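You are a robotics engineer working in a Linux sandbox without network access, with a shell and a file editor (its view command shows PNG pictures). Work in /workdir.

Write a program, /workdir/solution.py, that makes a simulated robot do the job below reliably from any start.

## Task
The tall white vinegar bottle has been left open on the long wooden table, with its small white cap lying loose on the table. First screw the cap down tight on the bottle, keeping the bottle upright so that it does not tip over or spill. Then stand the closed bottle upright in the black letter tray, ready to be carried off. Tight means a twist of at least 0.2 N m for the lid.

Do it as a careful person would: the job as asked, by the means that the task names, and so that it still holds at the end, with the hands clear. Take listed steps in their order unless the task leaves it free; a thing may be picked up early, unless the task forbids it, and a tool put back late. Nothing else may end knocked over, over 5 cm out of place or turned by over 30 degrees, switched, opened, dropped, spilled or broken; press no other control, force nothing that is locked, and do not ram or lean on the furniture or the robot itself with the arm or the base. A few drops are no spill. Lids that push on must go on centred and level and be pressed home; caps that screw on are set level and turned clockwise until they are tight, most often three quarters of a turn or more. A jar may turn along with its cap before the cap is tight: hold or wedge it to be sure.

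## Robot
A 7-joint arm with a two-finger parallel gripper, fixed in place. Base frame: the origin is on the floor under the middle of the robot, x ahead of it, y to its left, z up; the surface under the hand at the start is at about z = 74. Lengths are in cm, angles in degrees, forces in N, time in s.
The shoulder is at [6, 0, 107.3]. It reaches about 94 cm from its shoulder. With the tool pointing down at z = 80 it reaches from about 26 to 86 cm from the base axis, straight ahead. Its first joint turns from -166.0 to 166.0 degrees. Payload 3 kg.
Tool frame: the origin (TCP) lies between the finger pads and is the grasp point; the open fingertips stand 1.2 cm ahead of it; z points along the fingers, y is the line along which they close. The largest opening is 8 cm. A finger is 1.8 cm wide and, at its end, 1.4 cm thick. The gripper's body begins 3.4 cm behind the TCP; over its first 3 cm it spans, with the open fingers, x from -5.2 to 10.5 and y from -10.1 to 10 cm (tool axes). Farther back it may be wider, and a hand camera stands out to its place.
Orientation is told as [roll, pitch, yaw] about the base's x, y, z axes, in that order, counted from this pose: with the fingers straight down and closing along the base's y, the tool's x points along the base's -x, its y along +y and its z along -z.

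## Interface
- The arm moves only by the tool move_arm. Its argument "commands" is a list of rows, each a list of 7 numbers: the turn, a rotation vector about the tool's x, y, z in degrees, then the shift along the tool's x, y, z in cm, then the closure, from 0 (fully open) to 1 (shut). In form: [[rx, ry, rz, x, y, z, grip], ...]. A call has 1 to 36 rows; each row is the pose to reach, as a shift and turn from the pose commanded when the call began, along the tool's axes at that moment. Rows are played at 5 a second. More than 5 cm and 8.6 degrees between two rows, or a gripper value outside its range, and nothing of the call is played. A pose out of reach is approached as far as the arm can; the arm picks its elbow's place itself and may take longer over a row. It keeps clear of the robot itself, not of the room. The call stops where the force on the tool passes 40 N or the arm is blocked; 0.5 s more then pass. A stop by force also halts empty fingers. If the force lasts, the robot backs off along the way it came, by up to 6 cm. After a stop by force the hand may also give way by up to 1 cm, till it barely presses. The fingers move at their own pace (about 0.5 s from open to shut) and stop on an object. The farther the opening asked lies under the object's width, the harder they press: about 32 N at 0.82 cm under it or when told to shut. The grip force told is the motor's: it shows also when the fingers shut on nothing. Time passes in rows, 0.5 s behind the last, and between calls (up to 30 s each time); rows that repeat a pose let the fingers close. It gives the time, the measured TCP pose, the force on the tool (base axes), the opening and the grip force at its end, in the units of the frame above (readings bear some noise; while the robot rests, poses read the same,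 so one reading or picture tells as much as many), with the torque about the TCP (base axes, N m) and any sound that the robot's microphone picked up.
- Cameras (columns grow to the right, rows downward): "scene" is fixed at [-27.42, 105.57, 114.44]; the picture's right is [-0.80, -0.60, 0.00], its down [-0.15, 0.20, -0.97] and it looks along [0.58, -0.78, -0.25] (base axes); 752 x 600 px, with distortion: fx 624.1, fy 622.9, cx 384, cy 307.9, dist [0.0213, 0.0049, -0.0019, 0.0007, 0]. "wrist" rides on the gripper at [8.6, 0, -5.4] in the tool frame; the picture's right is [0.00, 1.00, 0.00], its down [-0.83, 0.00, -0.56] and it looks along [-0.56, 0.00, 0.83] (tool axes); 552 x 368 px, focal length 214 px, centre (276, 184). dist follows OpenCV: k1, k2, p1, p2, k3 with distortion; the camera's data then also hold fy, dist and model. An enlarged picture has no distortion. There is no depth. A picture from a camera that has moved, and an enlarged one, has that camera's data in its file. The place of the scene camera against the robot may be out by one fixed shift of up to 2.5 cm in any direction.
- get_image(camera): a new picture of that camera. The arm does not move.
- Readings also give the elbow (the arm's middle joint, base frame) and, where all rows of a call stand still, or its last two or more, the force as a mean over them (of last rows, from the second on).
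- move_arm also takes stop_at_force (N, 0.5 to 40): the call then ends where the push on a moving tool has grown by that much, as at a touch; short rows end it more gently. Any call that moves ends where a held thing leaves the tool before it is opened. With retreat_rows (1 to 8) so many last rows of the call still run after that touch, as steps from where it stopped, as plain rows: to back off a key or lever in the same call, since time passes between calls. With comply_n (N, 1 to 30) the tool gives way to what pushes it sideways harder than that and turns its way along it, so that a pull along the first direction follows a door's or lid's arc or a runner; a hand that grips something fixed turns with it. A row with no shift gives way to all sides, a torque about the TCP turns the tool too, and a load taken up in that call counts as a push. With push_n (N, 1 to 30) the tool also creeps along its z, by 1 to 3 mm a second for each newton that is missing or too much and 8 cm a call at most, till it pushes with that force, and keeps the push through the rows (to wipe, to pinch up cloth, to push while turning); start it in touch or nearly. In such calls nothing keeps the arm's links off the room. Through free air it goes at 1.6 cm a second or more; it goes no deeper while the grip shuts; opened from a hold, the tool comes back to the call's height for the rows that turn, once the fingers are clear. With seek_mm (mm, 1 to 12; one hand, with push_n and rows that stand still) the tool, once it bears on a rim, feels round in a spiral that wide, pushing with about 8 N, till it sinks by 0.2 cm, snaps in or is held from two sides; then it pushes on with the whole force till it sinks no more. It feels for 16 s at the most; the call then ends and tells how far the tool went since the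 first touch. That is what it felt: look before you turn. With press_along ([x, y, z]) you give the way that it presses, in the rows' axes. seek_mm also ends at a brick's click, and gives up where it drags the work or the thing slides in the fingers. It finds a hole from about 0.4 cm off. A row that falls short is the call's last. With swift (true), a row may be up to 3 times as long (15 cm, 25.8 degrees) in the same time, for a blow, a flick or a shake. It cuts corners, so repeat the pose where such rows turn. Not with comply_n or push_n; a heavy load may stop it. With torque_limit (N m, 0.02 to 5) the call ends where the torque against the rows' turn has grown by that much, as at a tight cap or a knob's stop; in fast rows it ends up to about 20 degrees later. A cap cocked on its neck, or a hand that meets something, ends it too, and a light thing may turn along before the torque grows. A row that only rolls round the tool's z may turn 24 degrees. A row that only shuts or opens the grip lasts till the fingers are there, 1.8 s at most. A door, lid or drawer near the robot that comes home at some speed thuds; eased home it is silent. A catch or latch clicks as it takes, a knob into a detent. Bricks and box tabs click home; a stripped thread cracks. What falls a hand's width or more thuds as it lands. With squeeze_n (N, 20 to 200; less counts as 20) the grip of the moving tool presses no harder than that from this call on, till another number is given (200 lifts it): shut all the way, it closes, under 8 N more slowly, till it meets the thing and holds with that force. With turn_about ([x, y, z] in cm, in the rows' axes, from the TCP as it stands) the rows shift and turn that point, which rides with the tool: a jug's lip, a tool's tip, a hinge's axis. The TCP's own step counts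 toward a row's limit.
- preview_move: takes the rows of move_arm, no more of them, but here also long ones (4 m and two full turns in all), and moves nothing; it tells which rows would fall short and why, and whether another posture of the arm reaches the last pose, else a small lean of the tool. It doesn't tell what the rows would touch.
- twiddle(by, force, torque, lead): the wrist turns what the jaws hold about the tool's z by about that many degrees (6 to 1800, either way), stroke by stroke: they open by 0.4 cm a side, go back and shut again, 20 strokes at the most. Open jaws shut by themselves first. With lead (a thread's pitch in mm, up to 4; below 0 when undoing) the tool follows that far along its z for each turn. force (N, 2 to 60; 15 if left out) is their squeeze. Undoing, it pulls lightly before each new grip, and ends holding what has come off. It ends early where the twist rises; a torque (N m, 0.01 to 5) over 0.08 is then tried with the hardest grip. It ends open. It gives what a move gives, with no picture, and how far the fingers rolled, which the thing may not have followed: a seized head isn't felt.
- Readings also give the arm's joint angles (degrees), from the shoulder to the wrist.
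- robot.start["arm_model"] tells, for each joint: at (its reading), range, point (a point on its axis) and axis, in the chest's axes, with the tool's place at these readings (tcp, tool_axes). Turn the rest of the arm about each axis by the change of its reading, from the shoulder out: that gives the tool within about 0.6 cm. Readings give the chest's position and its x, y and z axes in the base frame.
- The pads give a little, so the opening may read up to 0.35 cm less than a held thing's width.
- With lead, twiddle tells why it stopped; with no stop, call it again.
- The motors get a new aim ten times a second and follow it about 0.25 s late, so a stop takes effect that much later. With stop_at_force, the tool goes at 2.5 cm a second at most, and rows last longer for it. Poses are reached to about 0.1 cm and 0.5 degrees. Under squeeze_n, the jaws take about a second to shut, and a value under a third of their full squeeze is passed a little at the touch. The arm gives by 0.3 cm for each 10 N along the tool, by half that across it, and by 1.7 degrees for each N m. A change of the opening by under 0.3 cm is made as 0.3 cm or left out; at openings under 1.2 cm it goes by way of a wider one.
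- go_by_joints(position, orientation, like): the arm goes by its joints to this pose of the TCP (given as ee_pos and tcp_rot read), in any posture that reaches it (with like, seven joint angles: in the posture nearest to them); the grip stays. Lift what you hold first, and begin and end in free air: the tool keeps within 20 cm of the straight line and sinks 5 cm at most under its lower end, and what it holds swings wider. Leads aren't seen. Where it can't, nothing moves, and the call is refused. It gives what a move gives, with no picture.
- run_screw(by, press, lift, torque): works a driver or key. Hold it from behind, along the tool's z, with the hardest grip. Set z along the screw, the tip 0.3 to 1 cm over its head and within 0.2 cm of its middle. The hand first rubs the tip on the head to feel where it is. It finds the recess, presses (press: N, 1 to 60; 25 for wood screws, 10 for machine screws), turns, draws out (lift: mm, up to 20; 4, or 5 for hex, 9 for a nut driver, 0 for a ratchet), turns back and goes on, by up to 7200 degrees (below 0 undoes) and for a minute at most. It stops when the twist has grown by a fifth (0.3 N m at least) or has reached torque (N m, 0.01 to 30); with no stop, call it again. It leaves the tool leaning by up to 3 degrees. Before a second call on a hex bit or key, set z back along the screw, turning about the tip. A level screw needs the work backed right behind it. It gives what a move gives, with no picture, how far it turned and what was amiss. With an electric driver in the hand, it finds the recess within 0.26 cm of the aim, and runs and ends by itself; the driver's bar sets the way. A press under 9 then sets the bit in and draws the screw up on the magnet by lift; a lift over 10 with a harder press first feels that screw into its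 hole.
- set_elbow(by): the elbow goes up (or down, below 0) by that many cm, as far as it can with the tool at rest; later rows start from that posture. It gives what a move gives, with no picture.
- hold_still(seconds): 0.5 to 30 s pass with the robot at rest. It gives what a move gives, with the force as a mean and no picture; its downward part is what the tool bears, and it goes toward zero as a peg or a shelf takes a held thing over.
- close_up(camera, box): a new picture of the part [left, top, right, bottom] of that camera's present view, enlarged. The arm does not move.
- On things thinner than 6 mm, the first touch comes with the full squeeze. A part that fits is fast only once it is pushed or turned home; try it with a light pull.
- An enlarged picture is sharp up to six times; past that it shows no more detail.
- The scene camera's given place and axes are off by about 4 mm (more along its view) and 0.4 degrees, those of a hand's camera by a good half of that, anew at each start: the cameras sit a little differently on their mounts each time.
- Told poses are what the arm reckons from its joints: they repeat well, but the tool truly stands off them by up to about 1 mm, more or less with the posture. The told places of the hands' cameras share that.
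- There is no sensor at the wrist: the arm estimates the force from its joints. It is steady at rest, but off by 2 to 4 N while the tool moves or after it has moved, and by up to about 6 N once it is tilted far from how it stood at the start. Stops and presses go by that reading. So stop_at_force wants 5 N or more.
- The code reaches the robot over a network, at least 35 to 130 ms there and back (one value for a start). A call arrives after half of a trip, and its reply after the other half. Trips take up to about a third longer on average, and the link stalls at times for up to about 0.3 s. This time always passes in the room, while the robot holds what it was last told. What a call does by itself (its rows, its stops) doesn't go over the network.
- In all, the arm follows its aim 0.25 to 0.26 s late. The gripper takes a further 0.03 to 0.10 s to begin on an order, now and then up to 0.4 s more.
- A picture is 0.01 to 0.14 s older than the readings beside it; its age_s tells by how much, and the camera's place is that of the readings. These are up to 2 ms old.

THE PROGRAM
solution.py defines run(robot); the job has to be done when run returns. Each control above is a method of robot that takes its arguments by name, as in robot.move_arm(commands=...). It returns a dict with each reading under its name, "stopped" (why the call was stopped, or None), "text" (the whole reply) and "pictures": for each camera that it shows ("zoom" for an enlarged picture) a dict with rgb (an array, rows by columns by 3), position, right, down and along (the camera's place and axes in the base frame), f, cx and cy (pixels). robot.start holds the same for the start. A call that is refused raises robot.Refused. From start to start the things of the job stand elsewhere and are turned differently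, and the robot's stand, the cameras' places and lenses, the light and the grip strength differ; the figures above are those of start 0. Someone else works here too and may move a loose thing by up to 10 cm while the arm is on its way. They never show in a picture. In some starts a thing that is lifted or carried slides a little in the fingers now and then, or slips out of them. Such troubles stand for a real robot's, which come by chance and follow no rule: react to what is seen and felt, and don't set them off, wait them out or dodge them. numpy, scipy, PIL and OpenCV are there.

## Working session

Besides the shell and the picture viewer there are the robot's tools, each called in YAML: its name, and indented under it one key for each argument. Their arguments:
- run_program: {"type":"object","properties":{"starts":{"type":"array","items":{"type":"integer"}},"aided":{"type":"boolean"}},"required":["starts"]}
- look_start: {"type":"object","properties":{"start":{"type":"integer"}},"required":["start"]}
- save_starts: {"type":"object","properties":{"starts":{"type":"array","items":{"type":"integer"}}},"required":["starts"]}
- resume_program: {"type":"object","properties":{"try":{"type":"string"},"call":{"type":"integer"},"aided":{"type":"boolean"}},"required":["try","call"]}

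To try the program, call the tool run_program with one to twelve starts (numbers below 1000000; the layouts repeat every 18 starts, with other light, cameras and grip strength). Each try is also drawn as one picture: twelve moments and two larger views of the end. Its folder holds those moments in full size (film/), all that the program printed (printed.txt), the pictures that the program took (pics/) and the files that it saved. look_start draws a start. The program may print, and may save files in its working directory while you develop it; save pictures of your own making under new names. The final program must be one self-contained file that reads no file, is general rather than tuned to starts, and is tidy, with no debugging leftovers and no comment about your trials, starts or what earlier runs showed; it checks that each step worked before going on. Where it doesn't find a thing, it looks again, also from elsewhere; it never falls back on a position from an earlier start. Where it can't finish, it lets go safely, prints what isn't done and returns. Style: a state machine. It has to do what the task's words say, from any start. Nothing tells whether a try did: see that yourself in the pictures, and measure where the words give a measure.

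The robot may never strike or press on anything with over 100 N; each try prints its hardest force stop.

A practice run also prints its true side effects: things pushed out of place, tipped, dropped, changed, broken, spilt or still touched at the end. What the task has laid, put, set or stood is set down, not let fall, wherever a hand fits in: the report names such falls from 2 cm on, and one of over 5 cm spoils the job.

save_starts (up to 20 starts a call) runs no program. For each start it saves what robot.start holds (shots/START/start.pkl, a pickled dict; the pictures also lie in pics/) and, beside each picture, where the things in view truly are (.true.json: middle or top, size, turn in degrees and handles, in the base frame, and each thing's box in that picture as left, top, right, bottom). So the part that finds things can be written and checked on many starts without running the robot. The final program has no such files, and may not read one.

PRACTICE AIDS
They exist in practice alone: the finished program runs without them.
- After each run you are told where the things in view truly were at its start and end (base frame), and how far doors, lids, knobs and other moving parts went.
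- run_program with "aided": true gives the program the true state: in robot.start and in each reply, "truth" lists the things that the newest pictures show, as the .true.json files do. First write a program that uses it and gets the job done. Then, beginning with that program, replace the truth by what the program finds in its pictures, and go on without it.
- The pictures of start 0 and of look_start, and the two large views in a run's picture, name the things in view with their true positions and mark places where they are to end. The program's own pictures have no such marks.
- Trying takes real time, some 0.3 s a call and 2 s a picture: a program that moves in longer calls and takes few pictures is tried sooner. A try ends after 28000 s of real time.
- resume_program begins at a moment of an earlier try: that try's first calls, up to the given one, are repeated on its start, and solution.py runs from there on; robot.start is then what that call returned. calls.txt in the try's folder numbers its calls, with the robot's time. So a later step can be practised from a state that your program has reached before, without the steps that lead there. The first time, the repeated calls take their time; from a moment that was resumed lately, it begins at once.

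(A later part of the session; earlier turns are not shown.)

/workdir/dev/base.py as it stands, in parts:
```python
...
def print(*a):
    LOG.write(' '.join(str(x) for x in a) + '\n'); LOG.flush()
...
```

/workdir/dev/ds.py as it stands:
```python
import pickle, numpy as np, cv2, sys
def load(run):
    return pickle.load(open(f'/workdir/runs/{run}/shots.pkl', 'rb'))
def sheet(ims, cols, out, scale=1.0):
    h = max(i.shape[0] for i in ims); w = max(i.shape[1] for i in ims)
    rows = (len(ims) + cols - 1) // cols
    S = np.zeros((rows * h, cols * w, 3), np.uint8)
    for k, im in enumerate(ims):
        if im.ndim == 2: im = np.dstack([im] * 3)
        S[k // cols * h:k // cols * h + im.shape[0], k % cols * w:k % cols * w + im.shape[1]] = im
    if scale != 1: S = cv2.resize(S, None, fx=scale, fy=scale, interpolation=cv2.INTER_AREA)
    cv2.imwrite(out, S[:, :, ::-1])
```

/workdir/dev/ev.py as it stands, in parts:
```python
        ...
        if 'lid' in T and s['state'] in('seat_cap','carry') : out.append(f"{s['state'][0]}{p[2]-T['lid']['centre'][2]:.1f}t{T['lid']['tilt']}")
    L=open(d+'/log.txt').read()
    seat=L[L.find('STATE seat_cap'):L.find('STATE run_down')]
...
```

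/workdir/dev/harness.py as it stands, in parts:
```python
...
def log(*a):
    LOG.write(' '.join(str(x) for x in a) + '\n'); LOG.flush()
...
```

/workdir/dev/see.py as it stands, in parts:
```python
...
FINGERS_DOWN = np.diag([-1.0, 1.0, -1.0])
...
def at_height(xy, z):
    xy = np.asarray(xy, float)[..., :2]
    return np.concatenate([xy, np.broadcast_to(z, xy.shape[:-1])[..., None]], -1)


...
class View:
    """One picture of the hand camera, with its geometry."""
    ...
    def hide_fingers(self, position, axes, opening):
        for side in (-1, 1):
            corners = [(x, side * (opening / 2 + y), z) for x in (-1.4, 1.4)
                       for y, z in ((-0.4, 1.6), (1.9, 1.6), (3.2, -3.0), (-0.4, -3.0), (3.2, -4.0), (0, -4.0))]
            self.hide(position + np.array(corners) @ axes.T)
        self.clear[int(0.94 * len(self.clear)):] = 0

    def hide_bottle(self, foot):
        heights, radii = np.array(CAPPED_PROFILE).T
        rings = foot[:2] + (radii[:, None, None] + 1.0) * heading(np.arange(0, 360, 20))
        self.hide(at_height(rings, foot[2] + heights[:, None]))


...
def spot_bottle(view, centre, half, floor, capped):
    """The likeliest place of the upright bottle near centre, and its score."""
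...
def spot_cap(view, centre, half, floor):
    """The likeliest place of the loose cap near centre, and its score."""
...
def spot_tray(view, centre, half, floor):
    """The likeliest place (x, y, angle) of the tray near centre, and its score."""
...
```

View /workdir/start0/pics/000_scene.png

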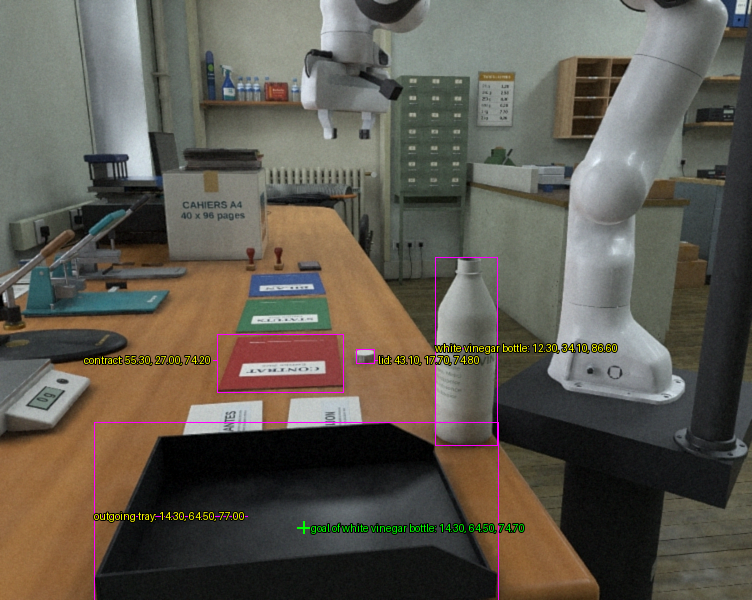

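```bash
cd /workdir/runs/018_start25; ls; cat printed.txt; cut -c1-230 log.txt | sed -n 1,220p
```

```text
calls.txt
film
film.png
log.txt
pics
printed.txt
shots.pkl
solution.py
Stopping: cannot see the tray.
Not done: the bottle is not known to stand in the tray.
survey measure find_cap make_room find_cap pick_cap seat_cap run_down tighten feel_twist feel_twist lift_bottle carry set_down verify
STATE survey
  1 t=1.8 n=6  p=[43.88, 3.01, 124.01] r=[0.1, 20.1, 4.7] F=[-0.6, -1.2, 0.8] Mz=0.06 o=8.0 g=0.0 q7=-0.2 
  2 get_image  B[68.4, 27.6, 86.6] y-64 t0 T[36.1, 79.2, 77.0] y-45 t0
  3 t=4.7 n=8  p=[39.07, 18.82, 123.98] r=[-0.2, 20.0, 29.5] F=[1.3, -1.9, 0.3] Mz=0.14 o=8.0 g=0.0 q7=-3.3 
  4 get_image  B[68.4, 27.6, 86.6] y-64 t0 T[36.1, 79.2, 77.0] y-45 t0
  5 t=7.7 n=8  p=[28.06, 30.93, 124.02] r=[0.0, 20.0, 54.4] F=[0.2, -1.0, 1.2] Mz=0.04 o=8.0 g=0.1 q7=-7.2 
  6 get_image  B[68.4, 27.6, 86.6] y-64 t0 T[36.1, 79.2, 77.0] y-45 t0
  7 t=13.1 n=20  p=[41.62, -13.2, 123.88] r=[-0.1, 20.1, -20.4] F=[0.1, -1.5, 0.8] Mz=0.06 o=8.0 g=0.0 q7=3.3 
  8 get_image  B[68.4, 27.6, 86.6] y-64 t0 T[36.1, 79.2, 77.0] y-45 t0
  9 t=19.5 n=26  p=[12.91, 37.35, 124.09] r=[-0.4, 19.9, 79.5] F=[0.4, -0.8, -0.2] Mz=0.06 o=8.0 g=0.0 q7=-11.7 
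  10 get_image  B[68.4, 27.6, 86.6] y-64 t0 T[36.1, 79.2, 77.0] y-45 t0
  11 t=26.6 n=28  p=[59.77, 4.26, 123.66] r=[0.2, 20.3, 4.8] F=[1.1, -0.3, 0.3] Mz=0.04 o=8.0 g=0.0 q7=0.2 
  12 get_image  B[68.4, 27.6, 86.6] y-64 t0 T[36.1, 79.2, 77.0] y-45 t0
  13 t=29.9 n=10  p=[53.08, 26.68, 124.03] r=[0.0, 19.7, 29.2] F=[1.2, -1.7, -0.3] Mz=-0.01 o=8.0 g=0.0 q7=2.5 
  14 get_image  B[68.4, 27.6, 86.6] y-64 t0 T[36.1, 79.2, 77.0] y-45 t0
  END survey -> measure bottle [67.88 27.58] cap [53.24 21.18] tray [35.91 78.42 44.41] table 74.0 
STATE measure
  15 t=33.0 n=9  p=[67.87, 27.53, 110.24] r=[-0.1, 0.5, 24.4] F=[-1.3, 0.1, -1.5] Mz=0.08 o=8.0 g=0.1 q7=2.5 
  16 close_up  B[68.4, 27.6, 86.6] y-64 t0 L[53.7, 21.2, 74.8] y-45 t0 T[36.1, 79.2, 77.0] y-45 t0 rel 19
  17 t=34.5 n=4  p=[67.82, 27.63, 104.79] r=[0.0, -0.2, 23.9] F=[-0.9, -1.0, -0.7] Mz=-0.01 o=8.0 g=0.0 q7=3.3 
  18 close_up  B[68.4, 27.6, 86.6] y-64 t0 L[53.7, 21.2, 74.8] y-45 t0 T[36.1, 79.2, 77.0] y-45 t0 rel 19
  19 t=38.7 n=17  p=[67.93, 27.55, 104.85] r=[0.1, -0.2, 98.6] F=[-0.9, 0.2, 0.9] Mz=0.01 o=8.0 g=0.1 q7=-68.8 
  20 close_up  B[68.4, 27.6, 86.6] y-64 t0 L[53.7, 21.2, 74.8] y-45 t0 T[36.1, 79.2, 77.0] y-45 t0 rel 19
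  21 t=40.7 n=6  p=[67.89, 27.61, 106.04] r=[-0.1, -24.8, 99.1] F=[-0.4, -0.1, -0.4] Mz=0.08 o=8.0 g=0.0 q7=-85.7 
  22 close_up  B[68.4, 27.6, 86.6] y-64 t0 L[53.7, 21.2, 74.8] y-45 t0 T[36.1, 79.2, 77.0] y-45 t0 rel 19
  23 t=44.9 n=17  p=[67.82, 27.58, 104.7] r=[0.2, 0.2, 174.2] F=[-1.1, -0.4, 0.4] Mz=0.09 o=8.0 g=0.0 q7=-140.7 
  24 close_up  B[68.4, 27.6, 86.6] y-64 t0 L[53.7, 21.2, 74.8] y-45 t0 T[36.1, 79.2, 77.0] y-45 t0 rel 19
  END measure -> find_cap bottle [68.33 27.68] cap [53.24 21.18] tray [35.91 78.42 44.41] table 74.16 
STATE find_cap
  25 t=46.4 n=3  p=[67.82, 27.58, 104.7] r=[0.2, 0.2, 174.2] F=[-1.4, -0.4, 0.4] Mz=0.09 o=6.48 g=0.1 q7=-140.7 
  26 t=53.5 n=32  p=[46.03, 17.73, 124.17] r=[0.3, 20.0, 24.2] F=[-0.4, 0.0, 0.8] Mz=0.02 o=6.48 g=0.0 q7=-3.4 
  27 get_image  B[68.4, 27.6, 86.6] y-64 t0 T[36.1, 79.2, 77.0] y-45 t0
  END find_cap -> make_room bottle [68.33 27.43] cap [53.64 20.97] tray [36.26 79.18 44.58] table 74.16 
STATE make_room
  28 t=56.8 n=10  p=[52.72, 37.66, 124.18] r=[-0.2, 20.2, 38.9] F=[-0.4, -1.5, -0.8] Mz=0.02 o=6.48 g=0.1 q7=7.9 
  29 get_image  B[68.4, 27.6, 86.6] y-64 t0 T[36.1, 79.2, 77.0] y-45 t0
  30 t=60.2 n=10  p=[68.33, 27.47, 111.41] r=[0.1, -0.3, 23.6] F=[-0.6, -0.2, -0.1] Mz=0.05 o=6.48 g=0.1 q7=7.7 
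  31 close_up  B[68.4, 27.6, 86.6] y-64 t0 L[53.7, 21.2, 74.8] y-45 t0 T[36.1, 79.2, 77.0] y-45 t0 rel 19
  32 t=61.8 n=4  p=[68.28, 27.67, 105.95] r=[0.4, 0.1, 23.6] F=[-0.1, -1.1, 0.8] Mz=0.21 o=6.48 g=0.1 q7=8.4 
  33 close_up  B[68.4, 27.6, 86.6] y-64 t0 L[53.7, 21.2, 74.8] y-45 t0 T[36.1, 79.2, 77.0] y-45 t0 rel 19
  34 t=63.1 n=3  p=[68.36, 27.63, 101.47] r=[-0.3, -0.1, 23.6] F=[-0.1, -1.8, -0.8] Mz=0.31 o=6.48 g=0.1 q7=9.5 
  35 t=64.8 n=5  p=[68.32, 27.74, 99.31] r=[0.0, 0.3, 23.7] F=[-1.2, 0.0, 0.6] Mz=0.26 o=6.48 g=0.0 q7=9.8 
  36 t=66.0 n=3  p=[68.3, 27.64, 99.33] r=[0.0, 0.3, 23.6] F=[-1.5, -0.2, 0.5] Mz=0.15 o=6.48 g=0.1 q7=9.7 
  37 t=67.2 n=3  p=[68.31, 27.7, 99.27] r=[0.1, -0.4, 23.6] F=[0.2, -0.2, 2.2] Mz=0.06 o=6.48 g=0.1 q7=9.8 
  38 t=68.6 n=3  p=[68.32, 27.69, 99.28] r=[0.1, -0.4, 23.6] F=[0.3, -1.3, 2.0] Mz=0.1 o=2.96 g=39.8 q7=9.7 
  39 t=70.2 n=5  p=[68.37, 27.74, 100.57] r=[0.1, -0.4, 23.6] F=[0.3, -0.1, -8.9] Mz=0.07 o=2.96 g=39.8 q7=9.5 
  40 t=75.3 n=22  p=[70.78, 9.91, 100.61] r=[0.1, -0.4, 8.6] F=[0.2, 0.2, -7.1] Mz=0.12 o=2.96 g=39.4 q7=7.2 
  41 t=77.5 n=8 {'stop_at_force': 6} p=[70.79, 9.92, 99.28] r=[0.1, -0.3, 8.6] F=[-0.5, -0.7, -5.4] Mz=0.07 o=2.96 g=40.1 q7=7.5 stopped in row 8: the force on the tool changed by as much as was asked; the commanded pose now lies 
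  42 t=78.7 n=3 {'stop_at_force': 6} p=[70.81, 9.93, 99.28] r=[0.1, -0.5, 8.6] F=[-0.6, -0.7, -3.5] Mz=0.08 o=2.96 g=40.0 q7=7.5 stopped in row 3: the force on the tool changed by as much as was asked; the commanded pose now lies 
  43 t=80.2 n=3  p=[70.82, 9.93, 99.28] r=[0.1, -0.4, 8.6] F=[-0.6, -0.6, 1.2] Mz=0.07 o=6.48 g=0.0 q7=7.5 
  44 t=83.2 n=12 {'stop_at_force': 7} p=[70.74, 9.92, 102.8] r=[0.1, -0.5, 8.6] F=[-0.9, 0.4, 0.6] Mz=0.0 o=6.48 g=0.0 q7=6.6 
  END make_room -> find_cap bottle [70.81  9.93] cap [53.39 21.1 ] tray [36.36 78.54 43.93] table 74.16 
STATE find_cap
  45 t=84.4 n=3  p=[70.74, 9.91, 102.79] r=[0.1, -0.4, 8.6] F=[-0.8, 0.6, 0.8] Mz=0.01 o=6.48 g=0.1 q7=6.6 
  46 t=85.6 n=3  p=[70.82, 9.91, 105.48] r=[0.1, -0.4, 8.6] F=[2.1, -1.4, 0.1] Mz=-0.01 o=6.48 g=0.0 q7=6.1 
  47 t=89.0 n=14  p=[46.01, 17.93, 124.09] r=[-0.3, 20.2, 23.9] F=[-2.0, -0.4, -0.1] Mz=0.09 o=6.48 g=0.0 q7=-3.4 
  48 get_image  B[70.8, 9.9, 86.6] y-79 t0 T[36.1, 79.2, 77.0] y-45 t0
  49 t=91.2 n=4  p=[40.69, 15.41, 124.13] r=[0.2, 19.9, 24.0] F=[-1.5, -0.9, 0.6] Mz=0.31 o=6.48 g=0.1 q7=-9.1 
  50 get_image  B[70.8, 9.9, 86.6] y-79 t0 T[36.1, 79.2, 77.0] y-45 t0
  51 t=94.1 n=8  p=[30.87, 28.64, 124.11] r=[-0.4, 20.0, 48.9] F=[0.3, -2.5, -0.7] Mz=0.02 o=6.48 g=0.1 q7=-13.4 
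  52 get_image  B[70.8, 9.9, 86.6] y-79 t0 T[36.1, 79.2, 77.0] y-45 t0
  END find_cap -> pick_cap bottle [70.57  9.64] cap [53.4  21.08] tray [36.65 78.98 44.01] table 74.16 
STATE pick_cap
  53 t=98.5 n=15  p=[59.34, 23.81, 106.39] r=[0.3, 0.2, 24.0] F=[-1.2, -0.6, 0.3] Mz=0.05 o=6.48 g=0.0 q7=3.3 
  54 close_up  B[70.8, 9.9, 86.6] y-79 t0 L[53.7, 21.2, 74.8] y-45 t0 T[36.1, 79.2, 77.0] y-45 t0 rel 34
  55 t=100.6 n=7  p=[59.54, 24.0, 90.71] r=[-0.1, -0.1, 24.0] F=[-0.2, 0.2, 0.7] Mz=0.0 o=6.48 g=0.1 q7=11.8 
  56 close_up  B[70.8, 9.9, 86.6] y-79 t0 L[53.7, 21.2, 74.8] y-45 t0 T[36.1, 79.2, 77.0] y-45 t0 rel 34
  57 t=102.4 n=5  p=[59.53, 23.82, 82.27] r=[-0.1, -0.1, 24.0] F=[-0.6, -0.4, -0.7] Mz=0.09 o=6.48 g=0.1 q7=16.3 
  58 close_up  B[70.8, 9.9, 86.6] y-79 t0 L[53.7, 21.2, 74.8] y-45 t0 T[36.1, 79.2, 77.0] y-45 t0 rel 34
  59 t=104.0 n=4  p=[53.63, 21.28, 77.96] r=[0.2, 0.1, 24.0] F=[-0.1, -0.2, 1.2] Mz=0.09 o=6.48 g=0.0 q7=19.8 
  60 t=105.6 n=5  p=[53.68, 21.27, 75.69] r=[-0.1, -0.1, 23.9] F=[-0.8, 0.8, 0.9] Mz=0.2 o=6.48 g=0.2 q7=22.8 
  61 t=107.0 n=3  p=[53.68, 21.27, 75.7] r=[-0.1, -0.1, 24.0] F=[-0.9, 0.6, 0.8] Mz=0.18 o=3.44 g=40.8 q7=22.8 
  62 t=108.6 n=5  p=[53.65, 21.3, 79.67] r=[-0.1, -0.1, 24.0] F=[-0.5, -0.6, -0.5] Mz=0.07 o=3.44 g=40.2 q7=19.5 
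  END pick_cap -> seat_cap bottle [70.57  9.64] cap [53.67 21.27] tray [36.65 78.98 44.01] table 74.16 
STATE seat_cap
  63 t=111.4 n=11  p=[53.74, 21.26, 105.47] r=[0.2, 0.1, 23.9] F=[-0.6, -1.9, 0.4] Mz=0.02 o=3.44 g=40.1 q7=-2.2 
  64 t=118.1 n=30  p=[70.61, 9.73, 111.48] r=[0.1, 0.1, 168.5] F=[-0.9, 0.1, 1.6] Mz=-0.02 o=3.44 g=40.2 q7=-151.2 
  65 close_up  B[70.8, 9.9, 86.6] y-79 t0 L[70.6, 9.7, 110.6] y99 t0 T[36.1, 79.2, 77.0] y-45 t0 rel 178
  66 t=119.7 n=4  p=[70.84, 9.91, 105.95] r=[0.1, 0.1, 168.5] F=[-0.6, -1.5, 1.1] Mz=0.3 o=3.44 g=39.9 q7=-149.9 
  67 close_up  B[70.8, 9.9, 86.6] y-79 t0 L[70.9, 9.9, 105.1] y99 t0 T[36.1, 79.2, 77.0] y-45 t0 rel 178
  68 t=121.8 n=7  p=[70.75, 9.87, 102.28] r=[0.1, 0.1, 168.5] F=[0.3, 0.2, 0.3] Mz=0.0 o=3.44 g=39.7 q7=-149.0 
  69 t=123.0 n=3  p=[70.73, 9.99, 102.3] r=[0.1, 0.1, 168.5] F=[0.3, 0.3, 0.5] Mz=0.14 o=3.44 g=40.2 q7=-148.9 
  70 t=124.2 n=3  p=[70.84, 9.88, 102.31] r=[-0.4, -0.4, 168.5] F=[-0.5, -0.1, 0.4] Mz=0.24 o=3.44 g=39.7 q7=-149.4 
  71 t=125.5 n=3  p=[70.72, 9.93, 102.31] r=[0.1, 0.1, 168.5] F=[-0.1, -0.1, 1.6] Mz=0.02 o=3.44 g=40.4 q7=-149.0 
  72 t=128.6 n=13 {'stop_at_force': 6} p=[70.8, 9.91, 100.0] r=[0.1, 0.0, 168.5] F=[0.0, 0.3, 1.6] Mz=0.05 o=3.44 g=40.0 q7=-148.4 stopped in row 13: the force on the tool changed by as much as was asked; the commanded pose now li
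  73 t=129.9 n=4 {'stop_at_force': 6} p=[70.79, 9.91, 100.01] r=[0.1, 0.1, 168.5] F=[0.2, 0.9, 1.6] Mz=0.11 o=3.44 g=40.2 q7=-148.4 stopped in row 3: the force on the tool changed by as much as was asked; the commanded pose now li
  END seat_cap -> run_down bottle [70.77  9.92] cap [53.67 21.27] tray [36.65 78.98 44.01] table 74.16 
STATE run_down
  74 get_image  B[70.8, 9.9, 86.7] y-79 t0 L[70.8, 9.9, 99.2] y99 t0 T[36.1, 79.2, 77.0] y-45 t0 rel 178
RES seated turned None [ 70.79   9.91 100.01]  B[70.8, 9.9, 86.7] y-79 t0 L[70.8, 9.9, 99.2] y99 t0 T[36.1, 79.2, 77.0] y-45 t0 rel 178
  75 t=131.3 n=3 {'push_n': 8} p=[70.8, 9.9, 100.0] r=[0.0, 0.1, 168.5] F=[0.0, -0.3, 9.0] Mz=0.04 o=3.44 g=39.9 q7=-148.4 
  76 t=135.3 n=17 {'push_n': 8} p=[70.7, 9.99, 99.89] r=[0.6, 0.0, 38.8] F=[-1.7, 1.0, 6.5] Mz=-0.04 o=3.44 g=39.7 q7=-25.6 
  77 t=139.3 n=17 {'push_n': 8} p=[70.86, 10.03, 99.76] r=[1.1, 0.0, -91.3] F=[0.6, 0.8, 9.2] Mz=0.29 o=3.48 g=39.6 q7=99.7 
  78 t=141.2 n=6 {'push_n': 1} p=[70.74, 9.98, 99.79] r=[0.8, 0.0, -91.3] F=[1.7, 0.5, 1.5] Mz=0.2 o=3.44 g=39.9 q7=99.7 
  79 t=142.6 n=3  p=[70.68, 9.92, 99.86] r=[0.2, -0.1, -91.3] F=[-0.1, -0.2, 0.6] Mz=0.02 o=6.44 g=0.1 q7=99.6 
  80 t=145.6 n=12 {'stop_at_force': 7} p=[70.68, 9.94, 103.31] r=[0.2, -0.1, -91.3] F=[-0.2, -1.1, 0.2] Mz=-0.1 o=6.44 g=0.0 q7=99.7 
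  81 get_image  B[70.7, 10.2, 86.6] y-91 t0 L[70.7, 10.2, 98.9] y-160 t0 T[36.1, 79.2, 77.0] y-45 t0 rel -69
RES run turned 247.0 [ 70.68   9.94 103.31]  B[70.7, 10.2, 86.6] y-91 t0 L[70.7, 10.2, 98.9] y-160 t0 T[36.1, 79.2, 77.0] y-45 t0 rel -69
  END run_down -> tighten bottle [70.74  9.98] cap [53.67 21.27] tray [36.65 78.98 44.01] table 74.16 
STATE tighten
  82 t=147.1 n=3  p=[70.68, 9.93, 103.3] r=[0.2, -0.1, -91.3] F=[0.0, -1.0, 0.4] Mz=-0.09 o=2.32 g=0.1 q7=99.7 
  83 t=148.3 n=3  p=[70.67, 9.94, 105.53] r=[0.2, -0.1, -91.3] F=[0.4, 0.6, 1.1] Mz=0.1 o=2.32 g=0.0 q7=99.7 
  84 t=154.0 n=25  p=[70.74, 10.01, 105.58] r=[-0.1, 0.3, 23.6] F=[-0.1, -0.9, -0.1] Mz=0.11 o=2.32 g=0.1 q7=-12.2 
  85 t=159.6 n=25  p=[70.75, 9.94, 105.84] r=[0.0, -0.3, 138.8] F=[-0.9, -1.2, 1.3] Mz=0.12 o=2.32 g=0.0 q7=-124.5 
  86 close_up  B[70.7, 10.2, 86.6] y-91 t0 L[70.7, 10.2, 98.9] y-160 t0 T[36.1, 79.2, 77.0] y-45 t0 rel -69
STATE feel_twist
  87 t=160.8 n=2  p=[70.75, 9.88, 105.87] r=[0.0, -0.2, 131.9] F=[-1.2, 0.9, 0.4] Mz=0.02 o=2.32 g=0.0 q7=-117.9 
  88 t=161.8 n=2  p=[70.76, 10.02, 105.88] r=[0.0, -0.2, 124.7] F=[1.6, 0.6, 0.1] Mz=0.05 o=2.32 g=0.1 q7=-110.8 
  89 t=162.8 n=2  p=[70.78, 9.95, 105.88] r=[0.0, -0.2, 117.9] F=[1.1, -0.2, 1.2] Mz=0.14 o=2.32 g=0.0 q7=-104.3 
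  90 t=163.8 n=2  p=[70.78, 9.94, 105.86] r=[0.0, -0.2, 110.6] F=[-0.6, -1.2, 1.1] Mz=0.09 o=2.32 g=0.0 q7=-97.2 
  91 t=164.9 n=2  p=[70.78, 9.95, 105.85] r=[0.1, -0.2, 103.9] F=[-2.0, -1.0, 2.1] Mz=0.07 o=2.32 g=0.0 q7=-90.7 
  92 t=165.9 n=2  p=[70.78, 9.93, 105.85] r=[0.1, -0.2, 96.8] F=[0.7, -0.7, -0.8] Mz=0.16 o=2.32 g=0.1 q7=-83.9 
  93 t=166.9 n=2  p=[70.78, 9.94, 105.85] r=[0.1, -0.2, 89.6] F=[-1.7, 0.0, 0.6] Mz=0.08 o=2.32 g=0.1 q7=-76.9 
  94 t=167.9 n=2  p=[70.78, 9.93, 105.85] r=[0.1, -0.2, 82.9] F=[-1.1, -1.3, 1.1] Mz=0.05 o=2.32 g=0.1 q7=-70.4 
  95 t=168.9 n=2  p=[70.78, 9.91, 105.84] r=[0.1, -0.2, 75.8] F=[0.5, -0.1, 0.1] Mz=-0.05 o=2.32 g=0.0 q7=-63.5 
  96 t=170.0 n=2  p=[70.78, 9.94, 105.84] r=[0.0, -0.2, 68.8] F=[0.8, 1.0, -0.6] Mz=0.18 o=2.32 g=0.1 q7=-56.7 
  97 t=171.0 n=2  p=[70.77, 9.87, 105.82] r=[0.0, -0.2, 61.7] F=[0.6, 0.9, -0.1] Mz=0.12 o=2.32 g=0.1 q7=-49.8 
  98 t=172.0 n=2  p=[70.78, 9.96, 105.83] r=[0.0, -0.2, 55.0] F=[-1.3, -0.8, 1.1] Mz=0.17 o=2.32 g=0.1 q7=-43.2 
  END feel_twist -> 0.09000000000000001 bottle [70.77 10.15] cap [53.67 21.27] tray [36.65 78.98 44.01] table 74.16 [0.02, 0.05, 0.14, 0.09, 0.07, 0.16, 0.08, 0.05, -0.05, 0.18, 0.12, 0.17]
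  99 t=174.2 n=8  p=[70.7, 10.11, 101.44] r=[0.0, -0.1, 55.1] F=[-0.5, 0.9, 1.6] Mz=0.27 o=2.32 g=0.1 q7=-42.7 
  100 t=175.5 n=3  p=[70.82, 10.13, 101.4] r=[0.0, -0.1, 55.1] F=[0.7, 1.0, 0.2] Mz=0.19 o=2.32 g=0.1 q7=-42.7 
  101 t=177.1 n=5 {'stop_at_force': 6} p=[70.76, 10.13, 100.82] r=[0.1, -0.1, 55.1] F=[0.0, 0.1, 1.9] Mz=0.11 o=2.32 g=0.1 q7=-42.6 stopped in row 5: the force on the tool changed by as much as was asked; the commanded pose now li
  102 t=178.3 n=3 {'stop_at_force': 6} p=[70.75, 10.13, 100.82] r=[0.1, -0.1, 55.1] F=[0.2, -0.6, 2.0] Mz=0.08 o=2.32 g=0.2 q7=-42.6 stopped in row 3: the force on the tool changed by as much as was asked; the commanded pose now l
  103 t=180.2 n=6  p=[70.74, 10.13, 100.8] r=[-0.2, -0.2, 54.7] F=[1.8, 0.6, 18.1] Mz=0.11 o=2.32 g=0.5 q7=-42.2 
  104 t=181.4 n=3  p=[70.73, 10.13, 100.79] r=[-0.4, -0.4, 54.7] F=[1.1, -0.4, 27.6] Mz=0.13 o=2.32 g=0.9 q7=-42.2 
  105 t=182.4 n=2  p=[70.72, 10.13, 100.79] r=[-0.5, -0.5, 54.7] F=[3.5, -0.5, 30.6] Mz=0.15 o=2.32 g=0.1 q7=-42.2 
  106 t=184.8 n=9  p=[70.66, 10.15, 100.77] r=[0.1, -0.8, 10.4] F=[1.0, -0.4, 31.1] Mz=0.52 o=2.32 g=0.1 q7=0.3 
STATE feel_twist
  107 t=185.9 n=2  p=[70.7, 10.1, 100.77] r=[0.0, -0.8, 3.0] F=[0.7, -1.6, 30.5] Mz=0.31 o=2.32 g=0.1 q7=7.6 
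  108 t=186.9 n=2  p=[70.7, 10.13, 100.77] r=[0.0, -0.8, -3.6] F=[-1.5, -0.2, 30.9] Mz=0.25 o=2.32 g=0.0 q7=14.0 
  109 t=187.9 n=2  p=[70.73, 10.08, 100.75] r=[0.2, -0.9, -10.6] F=[3.4, -0.1, 29.9] Mz=0.34 o=2.32 g=0.1 q7=20.7 
  110 t=188.9 n=2  p=[70.63, 10.09, 100.76] r=[0.1, -0.9, -17.8] F=[-1.9, -2.5, 29.9] Mz=0.47 o=2.32 g=0.2 q7=27.8 
  111 t=189.9 n=2  p=[70.64, 10.1, 100.77] r=[0.4, -0.6, -24.8] F=[0.2, -0.1, 31.4] Mz=0.32 o=2.32 g=0.1 q7=34.3 
  112 t=190.9 n=2  p=[70.64, 10.11, 100.76] r=[0.2, -0.5, -31.6] F=[-1.3, -0.2, 29.9] Mz=0.34 o=2.32 g=0.0 q7=40.9 
  113 t=192.0 n=2  p=[70.65, 10.06, 100.76] r=[0.5, -0.5, -38.7] F=[0.5, -0.8, 29.2] Mz=0.41 o=2.32 g=0.1 q7=47.7 
  114 t=193.0 n=2  p=[70.62, 10.11, 100.77] r=[0.6, -0.3, -45.8] F=[-0.3, -1.3, 30.3] Mz=0.37 o=2.32 g=0.1 q7=54.5 
  115 t=194.0 n=2  p=[70.67, 10.06, 100.76] r=[0.4, -0.4, -52.9] F=[-0.9, -3.0, 29.5] Mz=0.34 o=2.32 g=0.0 q7=61.4 
  116 t=195.0 n=2  p=[70.64, 10.11, 100.76] r=[0.5, -0.2, -59.6] F=[-0.6, -1.8, 32.0] Mz=0.31 o=2.32 g=0.1 q7=67.8 
  117 t=196.2 n=2  p=[70.63, 10.07, 100.77] r=[0.8, -0.2, -66.9] F=[1.6, 0.7, 30.6] Mz=0.43 o=2.32 g=0.0 q7=74.8 
  118 t=197.2 n=2  p=[70.66, 10.16, 100.76] r=[0.8, -0.1, -73.5] F=[-2.7, 0.6, 31.5] Mz=0.24 o=2.32 g=0.1 q7=81.2 
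  END feel_twist -> 0.3441666666666667 bottle [70.77 10.15] cap [53.67 21.27] tray [36.65 78.98 44.01] table 74.16 [0.31, 0.25, 0.34, 0.47, 0.32, 0.34, 0.41, 0.37, 0.34, 0.31, 0.43, 0.24]
  119 t=199.2 n=7  p=[70.79, 10.17, 100.79] r=[-0.3, 0.2, -74.2] F=[-0.6, 0.1, 1.3] Mz=-0.02 o=2.32 g=0.6 q7=81.8 
  120 t=200.8 n=5  p=[70.84, 10.18, 102.28] r=[-0.3, 0.2, -74.2] F=[-0.7, -1.2, -0.3] Mz=-0.05 o=2.32 g=0.0 q7=81.8 
  121 get_image  B[70.8, 10.3, 86.6] y180 t0 L[70.8, 10.3, 98.8] y88 t0 T[36.1, 79.2, 77.0] y-45 t0 rel -92
RES tight idle 0.090 sd 0.065 loaded 0.344 sd 0.065 n 12 diff 0.254 turned 270.0 [ 70.84  10.18 102.28]  B[70.8, 10.3, 86.6] y180 t0 L[70.8, 10.3, 98.8] y88 t0 T[36.1, 79.2, 77.0] y-45 t0 rel -92
  END tighten -> lift_bottle bottle [70.77 10.15] cap [53.67 21.27] tray [36.65 78.98 44.01] table 74.16 [0.31, 0.25, 0.34, 0.47, 0.32, 0.34, 0.41, 0.37, 0.34, 0.31, 0.43, 0.24]
STATE lift_bottle
  122 t=202.4 n=3  p=[70.84, 10.18, 102.26] r=[-0.3, 0.2, -74.2] F=[-0.6, -1.3, -0.1] Mz=-0.03 o=6.48 g=0.0 q7=81.8 
  123 t=203.6 n=3  p=[70.8, 10.16, 105.51] r=[0.2, 0.0, -74.2] F=[0.4, 0.7, -1.1] Mz=0.03 o=6.48 g=0.0 q7=82.1 
  124 t=210.2 n=30  p=[27.85, 55.98, 124.28] r=[0.2, 19.9, 68.5] F=[0.6, 0.4, 0.8] Mz=0.08 o=6.48 g=0.0 q7=7.0 
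  125 get_image  B[70.8, 10.3, 86.6] y180 t0 T[36.1, 79.2, 77.0] y-45 t0
  126 t=217.1 n=28  p=[71.01, 10.31, 105.89] r=[-0.2, -20.1, 9.5] F=[0.3, -0.7, -0.2] Mz=0.27 o=6.48 g=0.0 q7=0.3 
  127 close_up  B[70.8, 10.3, 86.6] y180 t0 L[70.8, 10.3, 98.8] y88 t0 T[36.1, 79.2, 77.0] y-45 t0 rel -92
  128 t=218.5 n=3  p=[70.58, 10.39, 101.8] r=[-0.2, -20.1, 9.5] F=[1.1, 0.3, -0.5] Mz=0.18 o=6.48 g=0.1 q7=0.8 
  129 t=220.3 n=6  p=[70.63, 10.37, 98.68] r=[0.3, -19.8, 9.0] F=[0.2, 0.1, 0.4] Mz=0.29 o=6.48 g=0.0 q7=0.9 
  130 t=221.7 n=3  p=[70.63, 10.36, 98.69] r=[0.3, -19.8, 9.0] F=[0.0, 0.0, 0.4] Mz=0.28 o=3.52 g=39.9 q7=0.9 
  131 t=223.8 n=7  p=[70.65, 10.38, 100.65] r=[0.3, -19.8, 9.0] F=[-1.2, 1.2, -7.4] Mz=-0.04 o=3.52 g=39.9 q7=0.8 
  END lift_bottle -> carry bottle [70.62 10.35] cap [53.67 21.27] tray [36.34 78.7  44.3 ] table 74.16 0.9664567542199644
STATE carry
  132 t=228.6 n=21  p=[52.99, 29.55, 100.71] r=[-0.2, -19.6, 33.9] F=[0.5, -0.2, -7.7] Mz=0.08 o=3.52 g=40.0 q7=-3.0 
  133 t=233.4 n=21  p=[35.43, 48.68, 100.73] r=[0.0, -20.0, 59.1] F=[0.1, 0.6, -7.4] Mz=-0.01 o=3.52 g=39.6 q7=0.3 
  134 get_image  B[35.5, 48.9, 88.6] y-129 t0 L[35.6, 48.8, 100.8] y139 t0 T[36.1, 79.2, 77.0] y-45 t0 rel -92
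  135 t=236.8 n=13  p=[25.13, 59.36, 102.93] r=[0.0, -19.9, 72.1] F=[-0.9, -0.7, -8.7] Mz=0.05 o=3.52 g=39.8 q7=6.6 
  136 get_image  B[25.1, 59.5, 90.8] y-116 t0 L[25.2, 59.5, 103.0] y152 t0 T[36.1, 79.2, 77.0] y-45 t0 rel -92
  137 t=240.5 n=15  p=[34.94, 74.47, 102.85] r=[-0.1, -19.9, 69.2] F=[-1.2, -2.5, -7.6] Mz=0.19 o=3.52 g=39.5 q7=10.3 
  138 get_image  B[34.9, 74.7, 90.8] y-119 t1 L[35.1, 74.7, 103.0] y149 t1 T[36.1, 79.2, 77.0] y-45 t0 rel -92
  END carry -> set_down bottle [70.62 10.35] cap [53.67 21.27] tray [36.34 78.7  44.3 ] table 74.16 0.9664567542199644
STATE set_down
  139 t=244.8 n=19 {'stop_at_force': 6} p=[34.85, 74.54, 99.15] r=[-0.1, -19.9, 69.2] F=[0.0, 0.0, -3.6] Mz=0.28 o=3.52 g=39.8 q7=11.3 stopped in row 18: the force on the tool changed by as much as was asked; the commanded pose no
  140 t=246.2 n=4 {'stop_at_force': 6} p=[34.77, 74.48, 99.15] r=[-0.1, -20.0, 69.2] F=[0.5, 1.1, -4.2] Mz=0.23 o=3.52 g=39.6 q7=11.4 stopped in row 4: the force on the tool changed by as much as was asked; the commanded pose now 
  141 t=247.7 n=3  p=[34.88, 74.46, 99.14] r=[-0.1, -20.0, 69.2] F=[0.8, 0.5, -0.1] Mz=0.07 o=6.52 g=0.0 q7=11.3 
  142 t=250.7 n=12 {'stop_at_force': 7} p=[34.92, 74.44, 102.62] r=[-0.1, -20.0, 69.2] F=[1.3, -1.0, 0.5] Mz=0.0 o=6.52 g=0.1 q7=10.3 
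  END set_down -> verify bottle [34.77 74.48] cap [53.67 21.27] tray [36.34 78.7  44.3 ] table 74.16 0.9664567542199644
STATE verify
  143 t=251.9 n=3  p=[34.87, 74.48, 105.49] r=[-0.1, -20.0, 69.1] F=[0.8, 0.1, 1.5] Mz=0.1 o=6.52 g=0.1 q7=9.7 
  144 t=253.1 n=3  p=[34.75, 74.51, 106.18] r=[0.4, -19.9, 68.5] F=[0.4, -0.8, 0.6] Mz=0.13 o=6.52 g=0.1 q7=10.0 
  145 close_up  B[34.8, 74.5, 87.0] y-119 t0 L[34.8, 74.5, 99.2] y149 t0 T[36.1, 79.2, 77.0] y-45 t0 rel -92
  146 t=256.3 n=12  p=[27.55, 55.91, 124.12] r=[0.0, 19.7, 68.8] F=[-1.0, 1.5, 0.2] Mz=-0.01 o=6.52 g=0.1 q7=6.5 
  147 get_image  B[34.8, 74.5, 87.0] y-119 t0 L[34.8, 74.5, 99.2] y149 t0 T[36.1, 79.2, 77.0] y-45 t0 rel -92
  148 t=259.7 n=10  p=[19.75, 35.47, 124.21] r=[0.0, 20.1, 68.9] F=[-0.8, 1.1, -1.2] Mz=0.25 o=6.52 g=0.0 q7=-7.5 
  149 get_image  B[34.8, 74.5, 87.0] y-119 t0 T[36.1, 79.2, 77.0] y-45 t0
  150 t=262.6 n=8  p=[3.36, 37.87, 124.17] r=[-0.1, 20.1, 94.1] F=[0.0, 1.1, 0.3] Mz=-0.01 o=6.52 g=0.1 q7=-12.1 
  151 get_image  B[34.8, 74.5, 87.0] y-119 t0 T[36.1, 79.2, 77.0] y-45 t0
  152 t=266.8 n=14  p=[33.35, 26.33, 124.14] r=[0.0, 20.3, 44.0] F=[0.0, -1.0, -1.2] Mz=0.03 o=6.52 g=0.0 q7=-3.9 
  153 get_image  B[34.8, 74.5, 87.0] y-119 t0 T[36.1, 79.2, 77.0] y-45 t0
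  154 t=269.6 n=8  p=[41.93, 12.32, 124.1] r=[-0.1, 19.9, 18.6] F=[0.1, -0.7, 0.6] Mz=0.11 o=6.52 g=0.0 q7=-0.2 
  155 get_image  B[34.8, 74.5, 87.0] y-119 t0 T[36.1, 79.2, 77.0] y-45 t0
  156 t=275.0 n=20  p=[25.31, 50.32, 124.38] r=[0.2, 19.7, 69.0] F=[-0.6, 0.0, -0.8] Mz=0.09 o=6.52 g=0.0 q7=4.3 
  157 get_image  B[34.8, 74.5, 87.0] y-119 t0 L[34.8, 74.5, 99.2] y149 t0 T[36.1, 79.2, 77.0] y-45 t0 rel -92
  158 t=278.3 n=10  p=[2.32, 53.81, 124.06] r=[-0.3, 20.0, 93.9] F=[-1.2, -0.3, 0.5] Mz=0.26 o=6.52 g=0.0 q7=6.5 
  159 get_image  B[34.8, 74.5, 87.0] y-119 t0 T[36.1, 79.2, 77.0] y-45 t0
  160 t=283.4 n=19  p=[44.89, 37.52, 124.09] r=[0.1, 20.2, 43.9] F=[-1.2, -0.1, -0.1] Mz=0.19 o=6.52 g=0.1 q7=2.7 
  161 get_image  B[34.8, 74.5, 87.0] y-119 t0 T[36.1, 79.2, 77.0] y-45 t0
  162 t=286.7 n=10  p=[57.15, 17.52, 124.2] r=[-0.3, 20.0, 18.9] F=[-2.1, -0.1, -0.7] Mz=-0.07 o=6.52 g=0.0 q7=0.9 
  163 get_image  B[34.8, 74.5, 87.0] y-119 t0 T[36.1, 79.2, 77.0] y-45 t0
  164 t=289.2 n=6  p=[57.11, 17.61, 111.49] r=[0.0, 0.1, 19.2] F=[-0.3, 0.7, 0.5] Mz=0.14 o=6.52 g=0.0 q7=-0.4 
```

```bash
cd /workdir/dev; ls ../shots | tr '\n' ' '; cat > c1.py <<'E'
import glob, json, numpy as np, re
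from ds import load
exec(open('see.py').read())
for d in sorted(glob.glob('/workdir/runs/01[78]_start*')):
    run=d.split('/')[-1]; n=int(run.split('start')[1]); S=load(run)
    T0={}
    for f in glob.glob(f'/workdir/shots/{n%18}/**/*.true.json',recursive=True):
        j=json.load(open(f)); j=j if isinstance(j,list) else j.get('things',j)
        for t in j: T0[t['name']]=np.array(t['centre'])
    first={}
    for s in S:
        for t in s['truth'] or []: first.setdefault(t['name'],np.array(t['centre']))
    mv={k:np.round(np.linalg.norm(first[k]-T0[k]),1) for k in first if k in T0}
    sc=[]
    for s in S:
        if s['name']=='get_image' and s['state'] in('survey','find_cap','make_room'):
            v=View(s['pic'],s['told'],s['mount'])
            p=np.array(s['last']['ee_pos']); ax=Rotation.from_euler('xyz',s['last']['tcp_rot'],degrees=True).as_matrix()@FINGERS_DOWN
            v.hide_fingers(p,ax,s['last']['opening'])
            xy,score=spot_cap(v,p,55,s['table'])
            sc.append(f"{score:.2f}{'' if xy is not None and np.linalg.norm(xy-first['lid'][:2])<1.5 else '!'}")
    L=open(d+'/log.txt').read()
    rd=L[L.find('STATE run_down'):L.find('END run_down')]
    z=[float(m) for m in re.findall(r"push_n.*? p=\[[^,]+, [^,]+, ([^\]]+)\]",rd)]
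    print(run,list(mv.values()),' '.join(sc),z)
E
python3 c1.py
```

```text
0 1 10 11 12 13 14 15 16 17 2 3 4 5 6 7 8 9 017_start2 [np.float64(0.0), np.float64(0.0)] 0.93 0.95 0.96 0.96 0.96 0.96 [100.26, 100.15, 100.01, 100.01]
017_start3 [np.float64(0.0), np.float64(0.0)] 0.95 0.52! 0.96 0.96 0.95 [99.79, 99.63, 99.51, 99.53]
017_start4 [np.float64(0.0), np.float64(0.0)] 0.96 0.95 0.65! 0.96 0.95 0.96 0.96 0.96 0.96 [99.95, 99.8, 99.66, 99.66]
018_start18 [np.float64(0.0), np.float64(0.0), np.float64(0.0), np.float64(0.0)] 0.96 0.96 [99.7, 99.56, 99.43, 99.43]
018_start19 [np.float64(0.0), np.float64(0.0)] 0.95 0.96 [99.68, 99.53, 99.4, 99.4]
018_start20 [np.float64(0.0), np.float64(0.0)] 0.95 0.96 0.96 0.96 [99.94, 99.81, 99.69, 99.68]
018_start21 [np.float64(0.0), np.float64(0.1)] 0.96 0.96 0.51! 0.96 0.96 [99.82, 99.69, 99.55, 99.57]
018_start22 [np.float64(0.0), np.float64(0.0)] 0.69! 0.57! 0.96 0.96 0.96 0.96 0.96 [99.84, 99.68, 99.54, 99.54]
018_start23 [np.float64(0.0), np.float64(0.0)] 0.96 0.96 0.96 0.96 0.96 0.96 [99.75, 99.64, 99.5, 99.5]
018_start24 [np.float64(0.1), np.float64(0.0), np.float64(0.1)] 0.96 0.86 0.96 0.96 0.96 0.96 0.96 0.96 [99.71, 99.56, 99.44, 99.44]
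018_start25 [np.float64(0.1), np.float64(0.1)] 0.95 0.96 0.96 0.95 0.96 0.95 0.96 0.96 0.96 0.96 0.96 0.96 [100.0, 99.89, 99.76, 99.79]
018_start26 [np.float64(0.0), np.float64(0.0)] 0.95 0.96 0.95 0.95 0.96 [100.3, 100.16, 100.03, 100.03]
018_start27 [np.float64(0.0), np.float64(0.0)] 0.96 0.96 [100.36, 100.21, 100.07, 100.08]
018_start28 [np.float64(0.0), np.float64(0.0)] 0.95 0.74 0.60! 0.92 0.96 0.96 [99.98, 99.83, 99.7, 99.71]
018_start29 [np.float64(0.0), np.float64(0.0)] 0.96 0.96 [99.99, 99.82, 99.7, 99.7]
```

```bash
cd /workdir/dev; cat > c2.py <<'E'
import glob, json, numpy as np, re, sys
from ds import load
from multiprocessing import Pool
exec(open('see.py').read())
def one(d):
    run=d.split('/')[-1]; S=load(run); sc=[]; T={}
    for s in S:
        for t in s['truth'] or []: T[t['name']]=np.array(t['centre'])
        if s['name']=='get_image' and s['state'] in('survey','find_cap','make_room'):
            v=View(s['pic'],s['told'],s['mount'])
            p=np.array(s['last']['ee_pos']); ax=Rotation.from_euler('xyz',s['last']['tcp_rot'],degrees=True).as_matrix()@FINGERS_DOWN
            v.hide_fingers(p,ax,s['last']['opening'])
            xy,score=spot_bottle(v,p,55,s['table'],False)
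            ok=xy is not None and 'white vinegar bottle' in T and np.linalg.norm(xy-T['white vinegar bottle'][:2])<1.5
            a=f"{s['n']}:{score:.2f}{'' if ok else '!'}"
            if score>0.78: v.hide_bottle(at_height(xy,s['table']))
            xy,score=spot_tray(v,p,60,s['table'])
            ok=xy is not None and 'outgoing tray' in T and np.linalg.norm(xy[:2]-T['outgoing tray'][:2])<2
            sc.append(a+f"/{score:.2f}{'' if ok else '!'}")
    return run+' '+' '.join(sc)
with Pool(4) as p: print('\n'.join(p.map(one,sorted(glob.glob('/workdir/runs/01[78]_start*')))))
E
time python3 c2.py; nproc
```

```text
017_start2 2:0.97/0.53 4:0.97/0.62 6:0.99/0.78 19:0.99/0.99 21:0.97/0.37! 38:1.00/0.99
017_start3 2:0.96/0.69 4:0.96/0.25! 6:0.99/0.60 8:1.00/0.88 22:1.00/0.93
017_start4 2:1.00/0.65 4:0.98/0.59 6:0.98/0.59 8:1.00/0.00! 10:1.00/0.00! 12:1.00/0.93 25:1.00/0.84 27:0.99/0.47! 47:1.00/0.88
018_start18 2:1.00/0.82 16:0.99/0.81
018_start19 2:0.93/0.85 15:0.94/0.97
018_start20 2:0.97/0.75 15:0.99/0.96 17:0.95/0.53 34:0.99/0.97
018_start21 2:1.00/0.64 4:0.98/0.45! 6:0.98/0.41! 8:1.00/0.85 22:1.00/0.96
018_start22 2:0.98/0.26! 4:0.97/0.18! 6:0.99/0.00! 8:1.00/0.82 21:0.99/0.84 23:0.99/0.48! 40:0.99/0.85
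018_start23 2:0.98/0.99 15:0.98/0.99 17:0.97/0.96 34:0.62/0.98 36:0.46!/0.98 38:0.97/0.79
018_start24 2:1.00/0.58 4:0.99/0.59 6:0.99/0.73 8:1.00/0.00! 10:0.97/0.93 23:1.00/0.90 25:0.99/0.54 42:1.00/0.91
018_start25 2:0.52!/0.00! 4:0.97/0.67 6:0.67/0.40 8:0.87/0.00! 10:0.51!/0.39! 12:0.97/0.00! 14:0.99/0.94 27:0.98/0.95 29:0.98/0.91 48:0.58!/0.91 50:0.54!/0.94 52:0.98/0.38!
018_start26 2:0.98/0.73 4:0.91/0.84 17:0.99/0.98 19:0.98/0.89 39:0.99/0.94
018_start27 2:1.00/0.85 16:1.00/0.98
018_start28 2:0.98/0.87 15:0.99/0.97 17:0.99/0.95 19:0.97/0.31! 21:0.97/0.88 39:0.99/0.97
018_start29 2:1.00/0.77 16:1.00/0.90
2
real	0m26.624s
user	0m50.160s
sys	0m1.730s
```

```bash
cd /workdir/dev; python3 -c "
from ds import *
S=load('018_start25'); ims=[s['pic']['rgb'] for s in S if s['n'] in (2,6,48,50)]
S=load('018_start23'); ims+=[s['pic']['rgb'] for s in S if s['n'] in (34,36)]
sheet(ims,3,'/tmp/a.png')"
```

```text
(no output)
```

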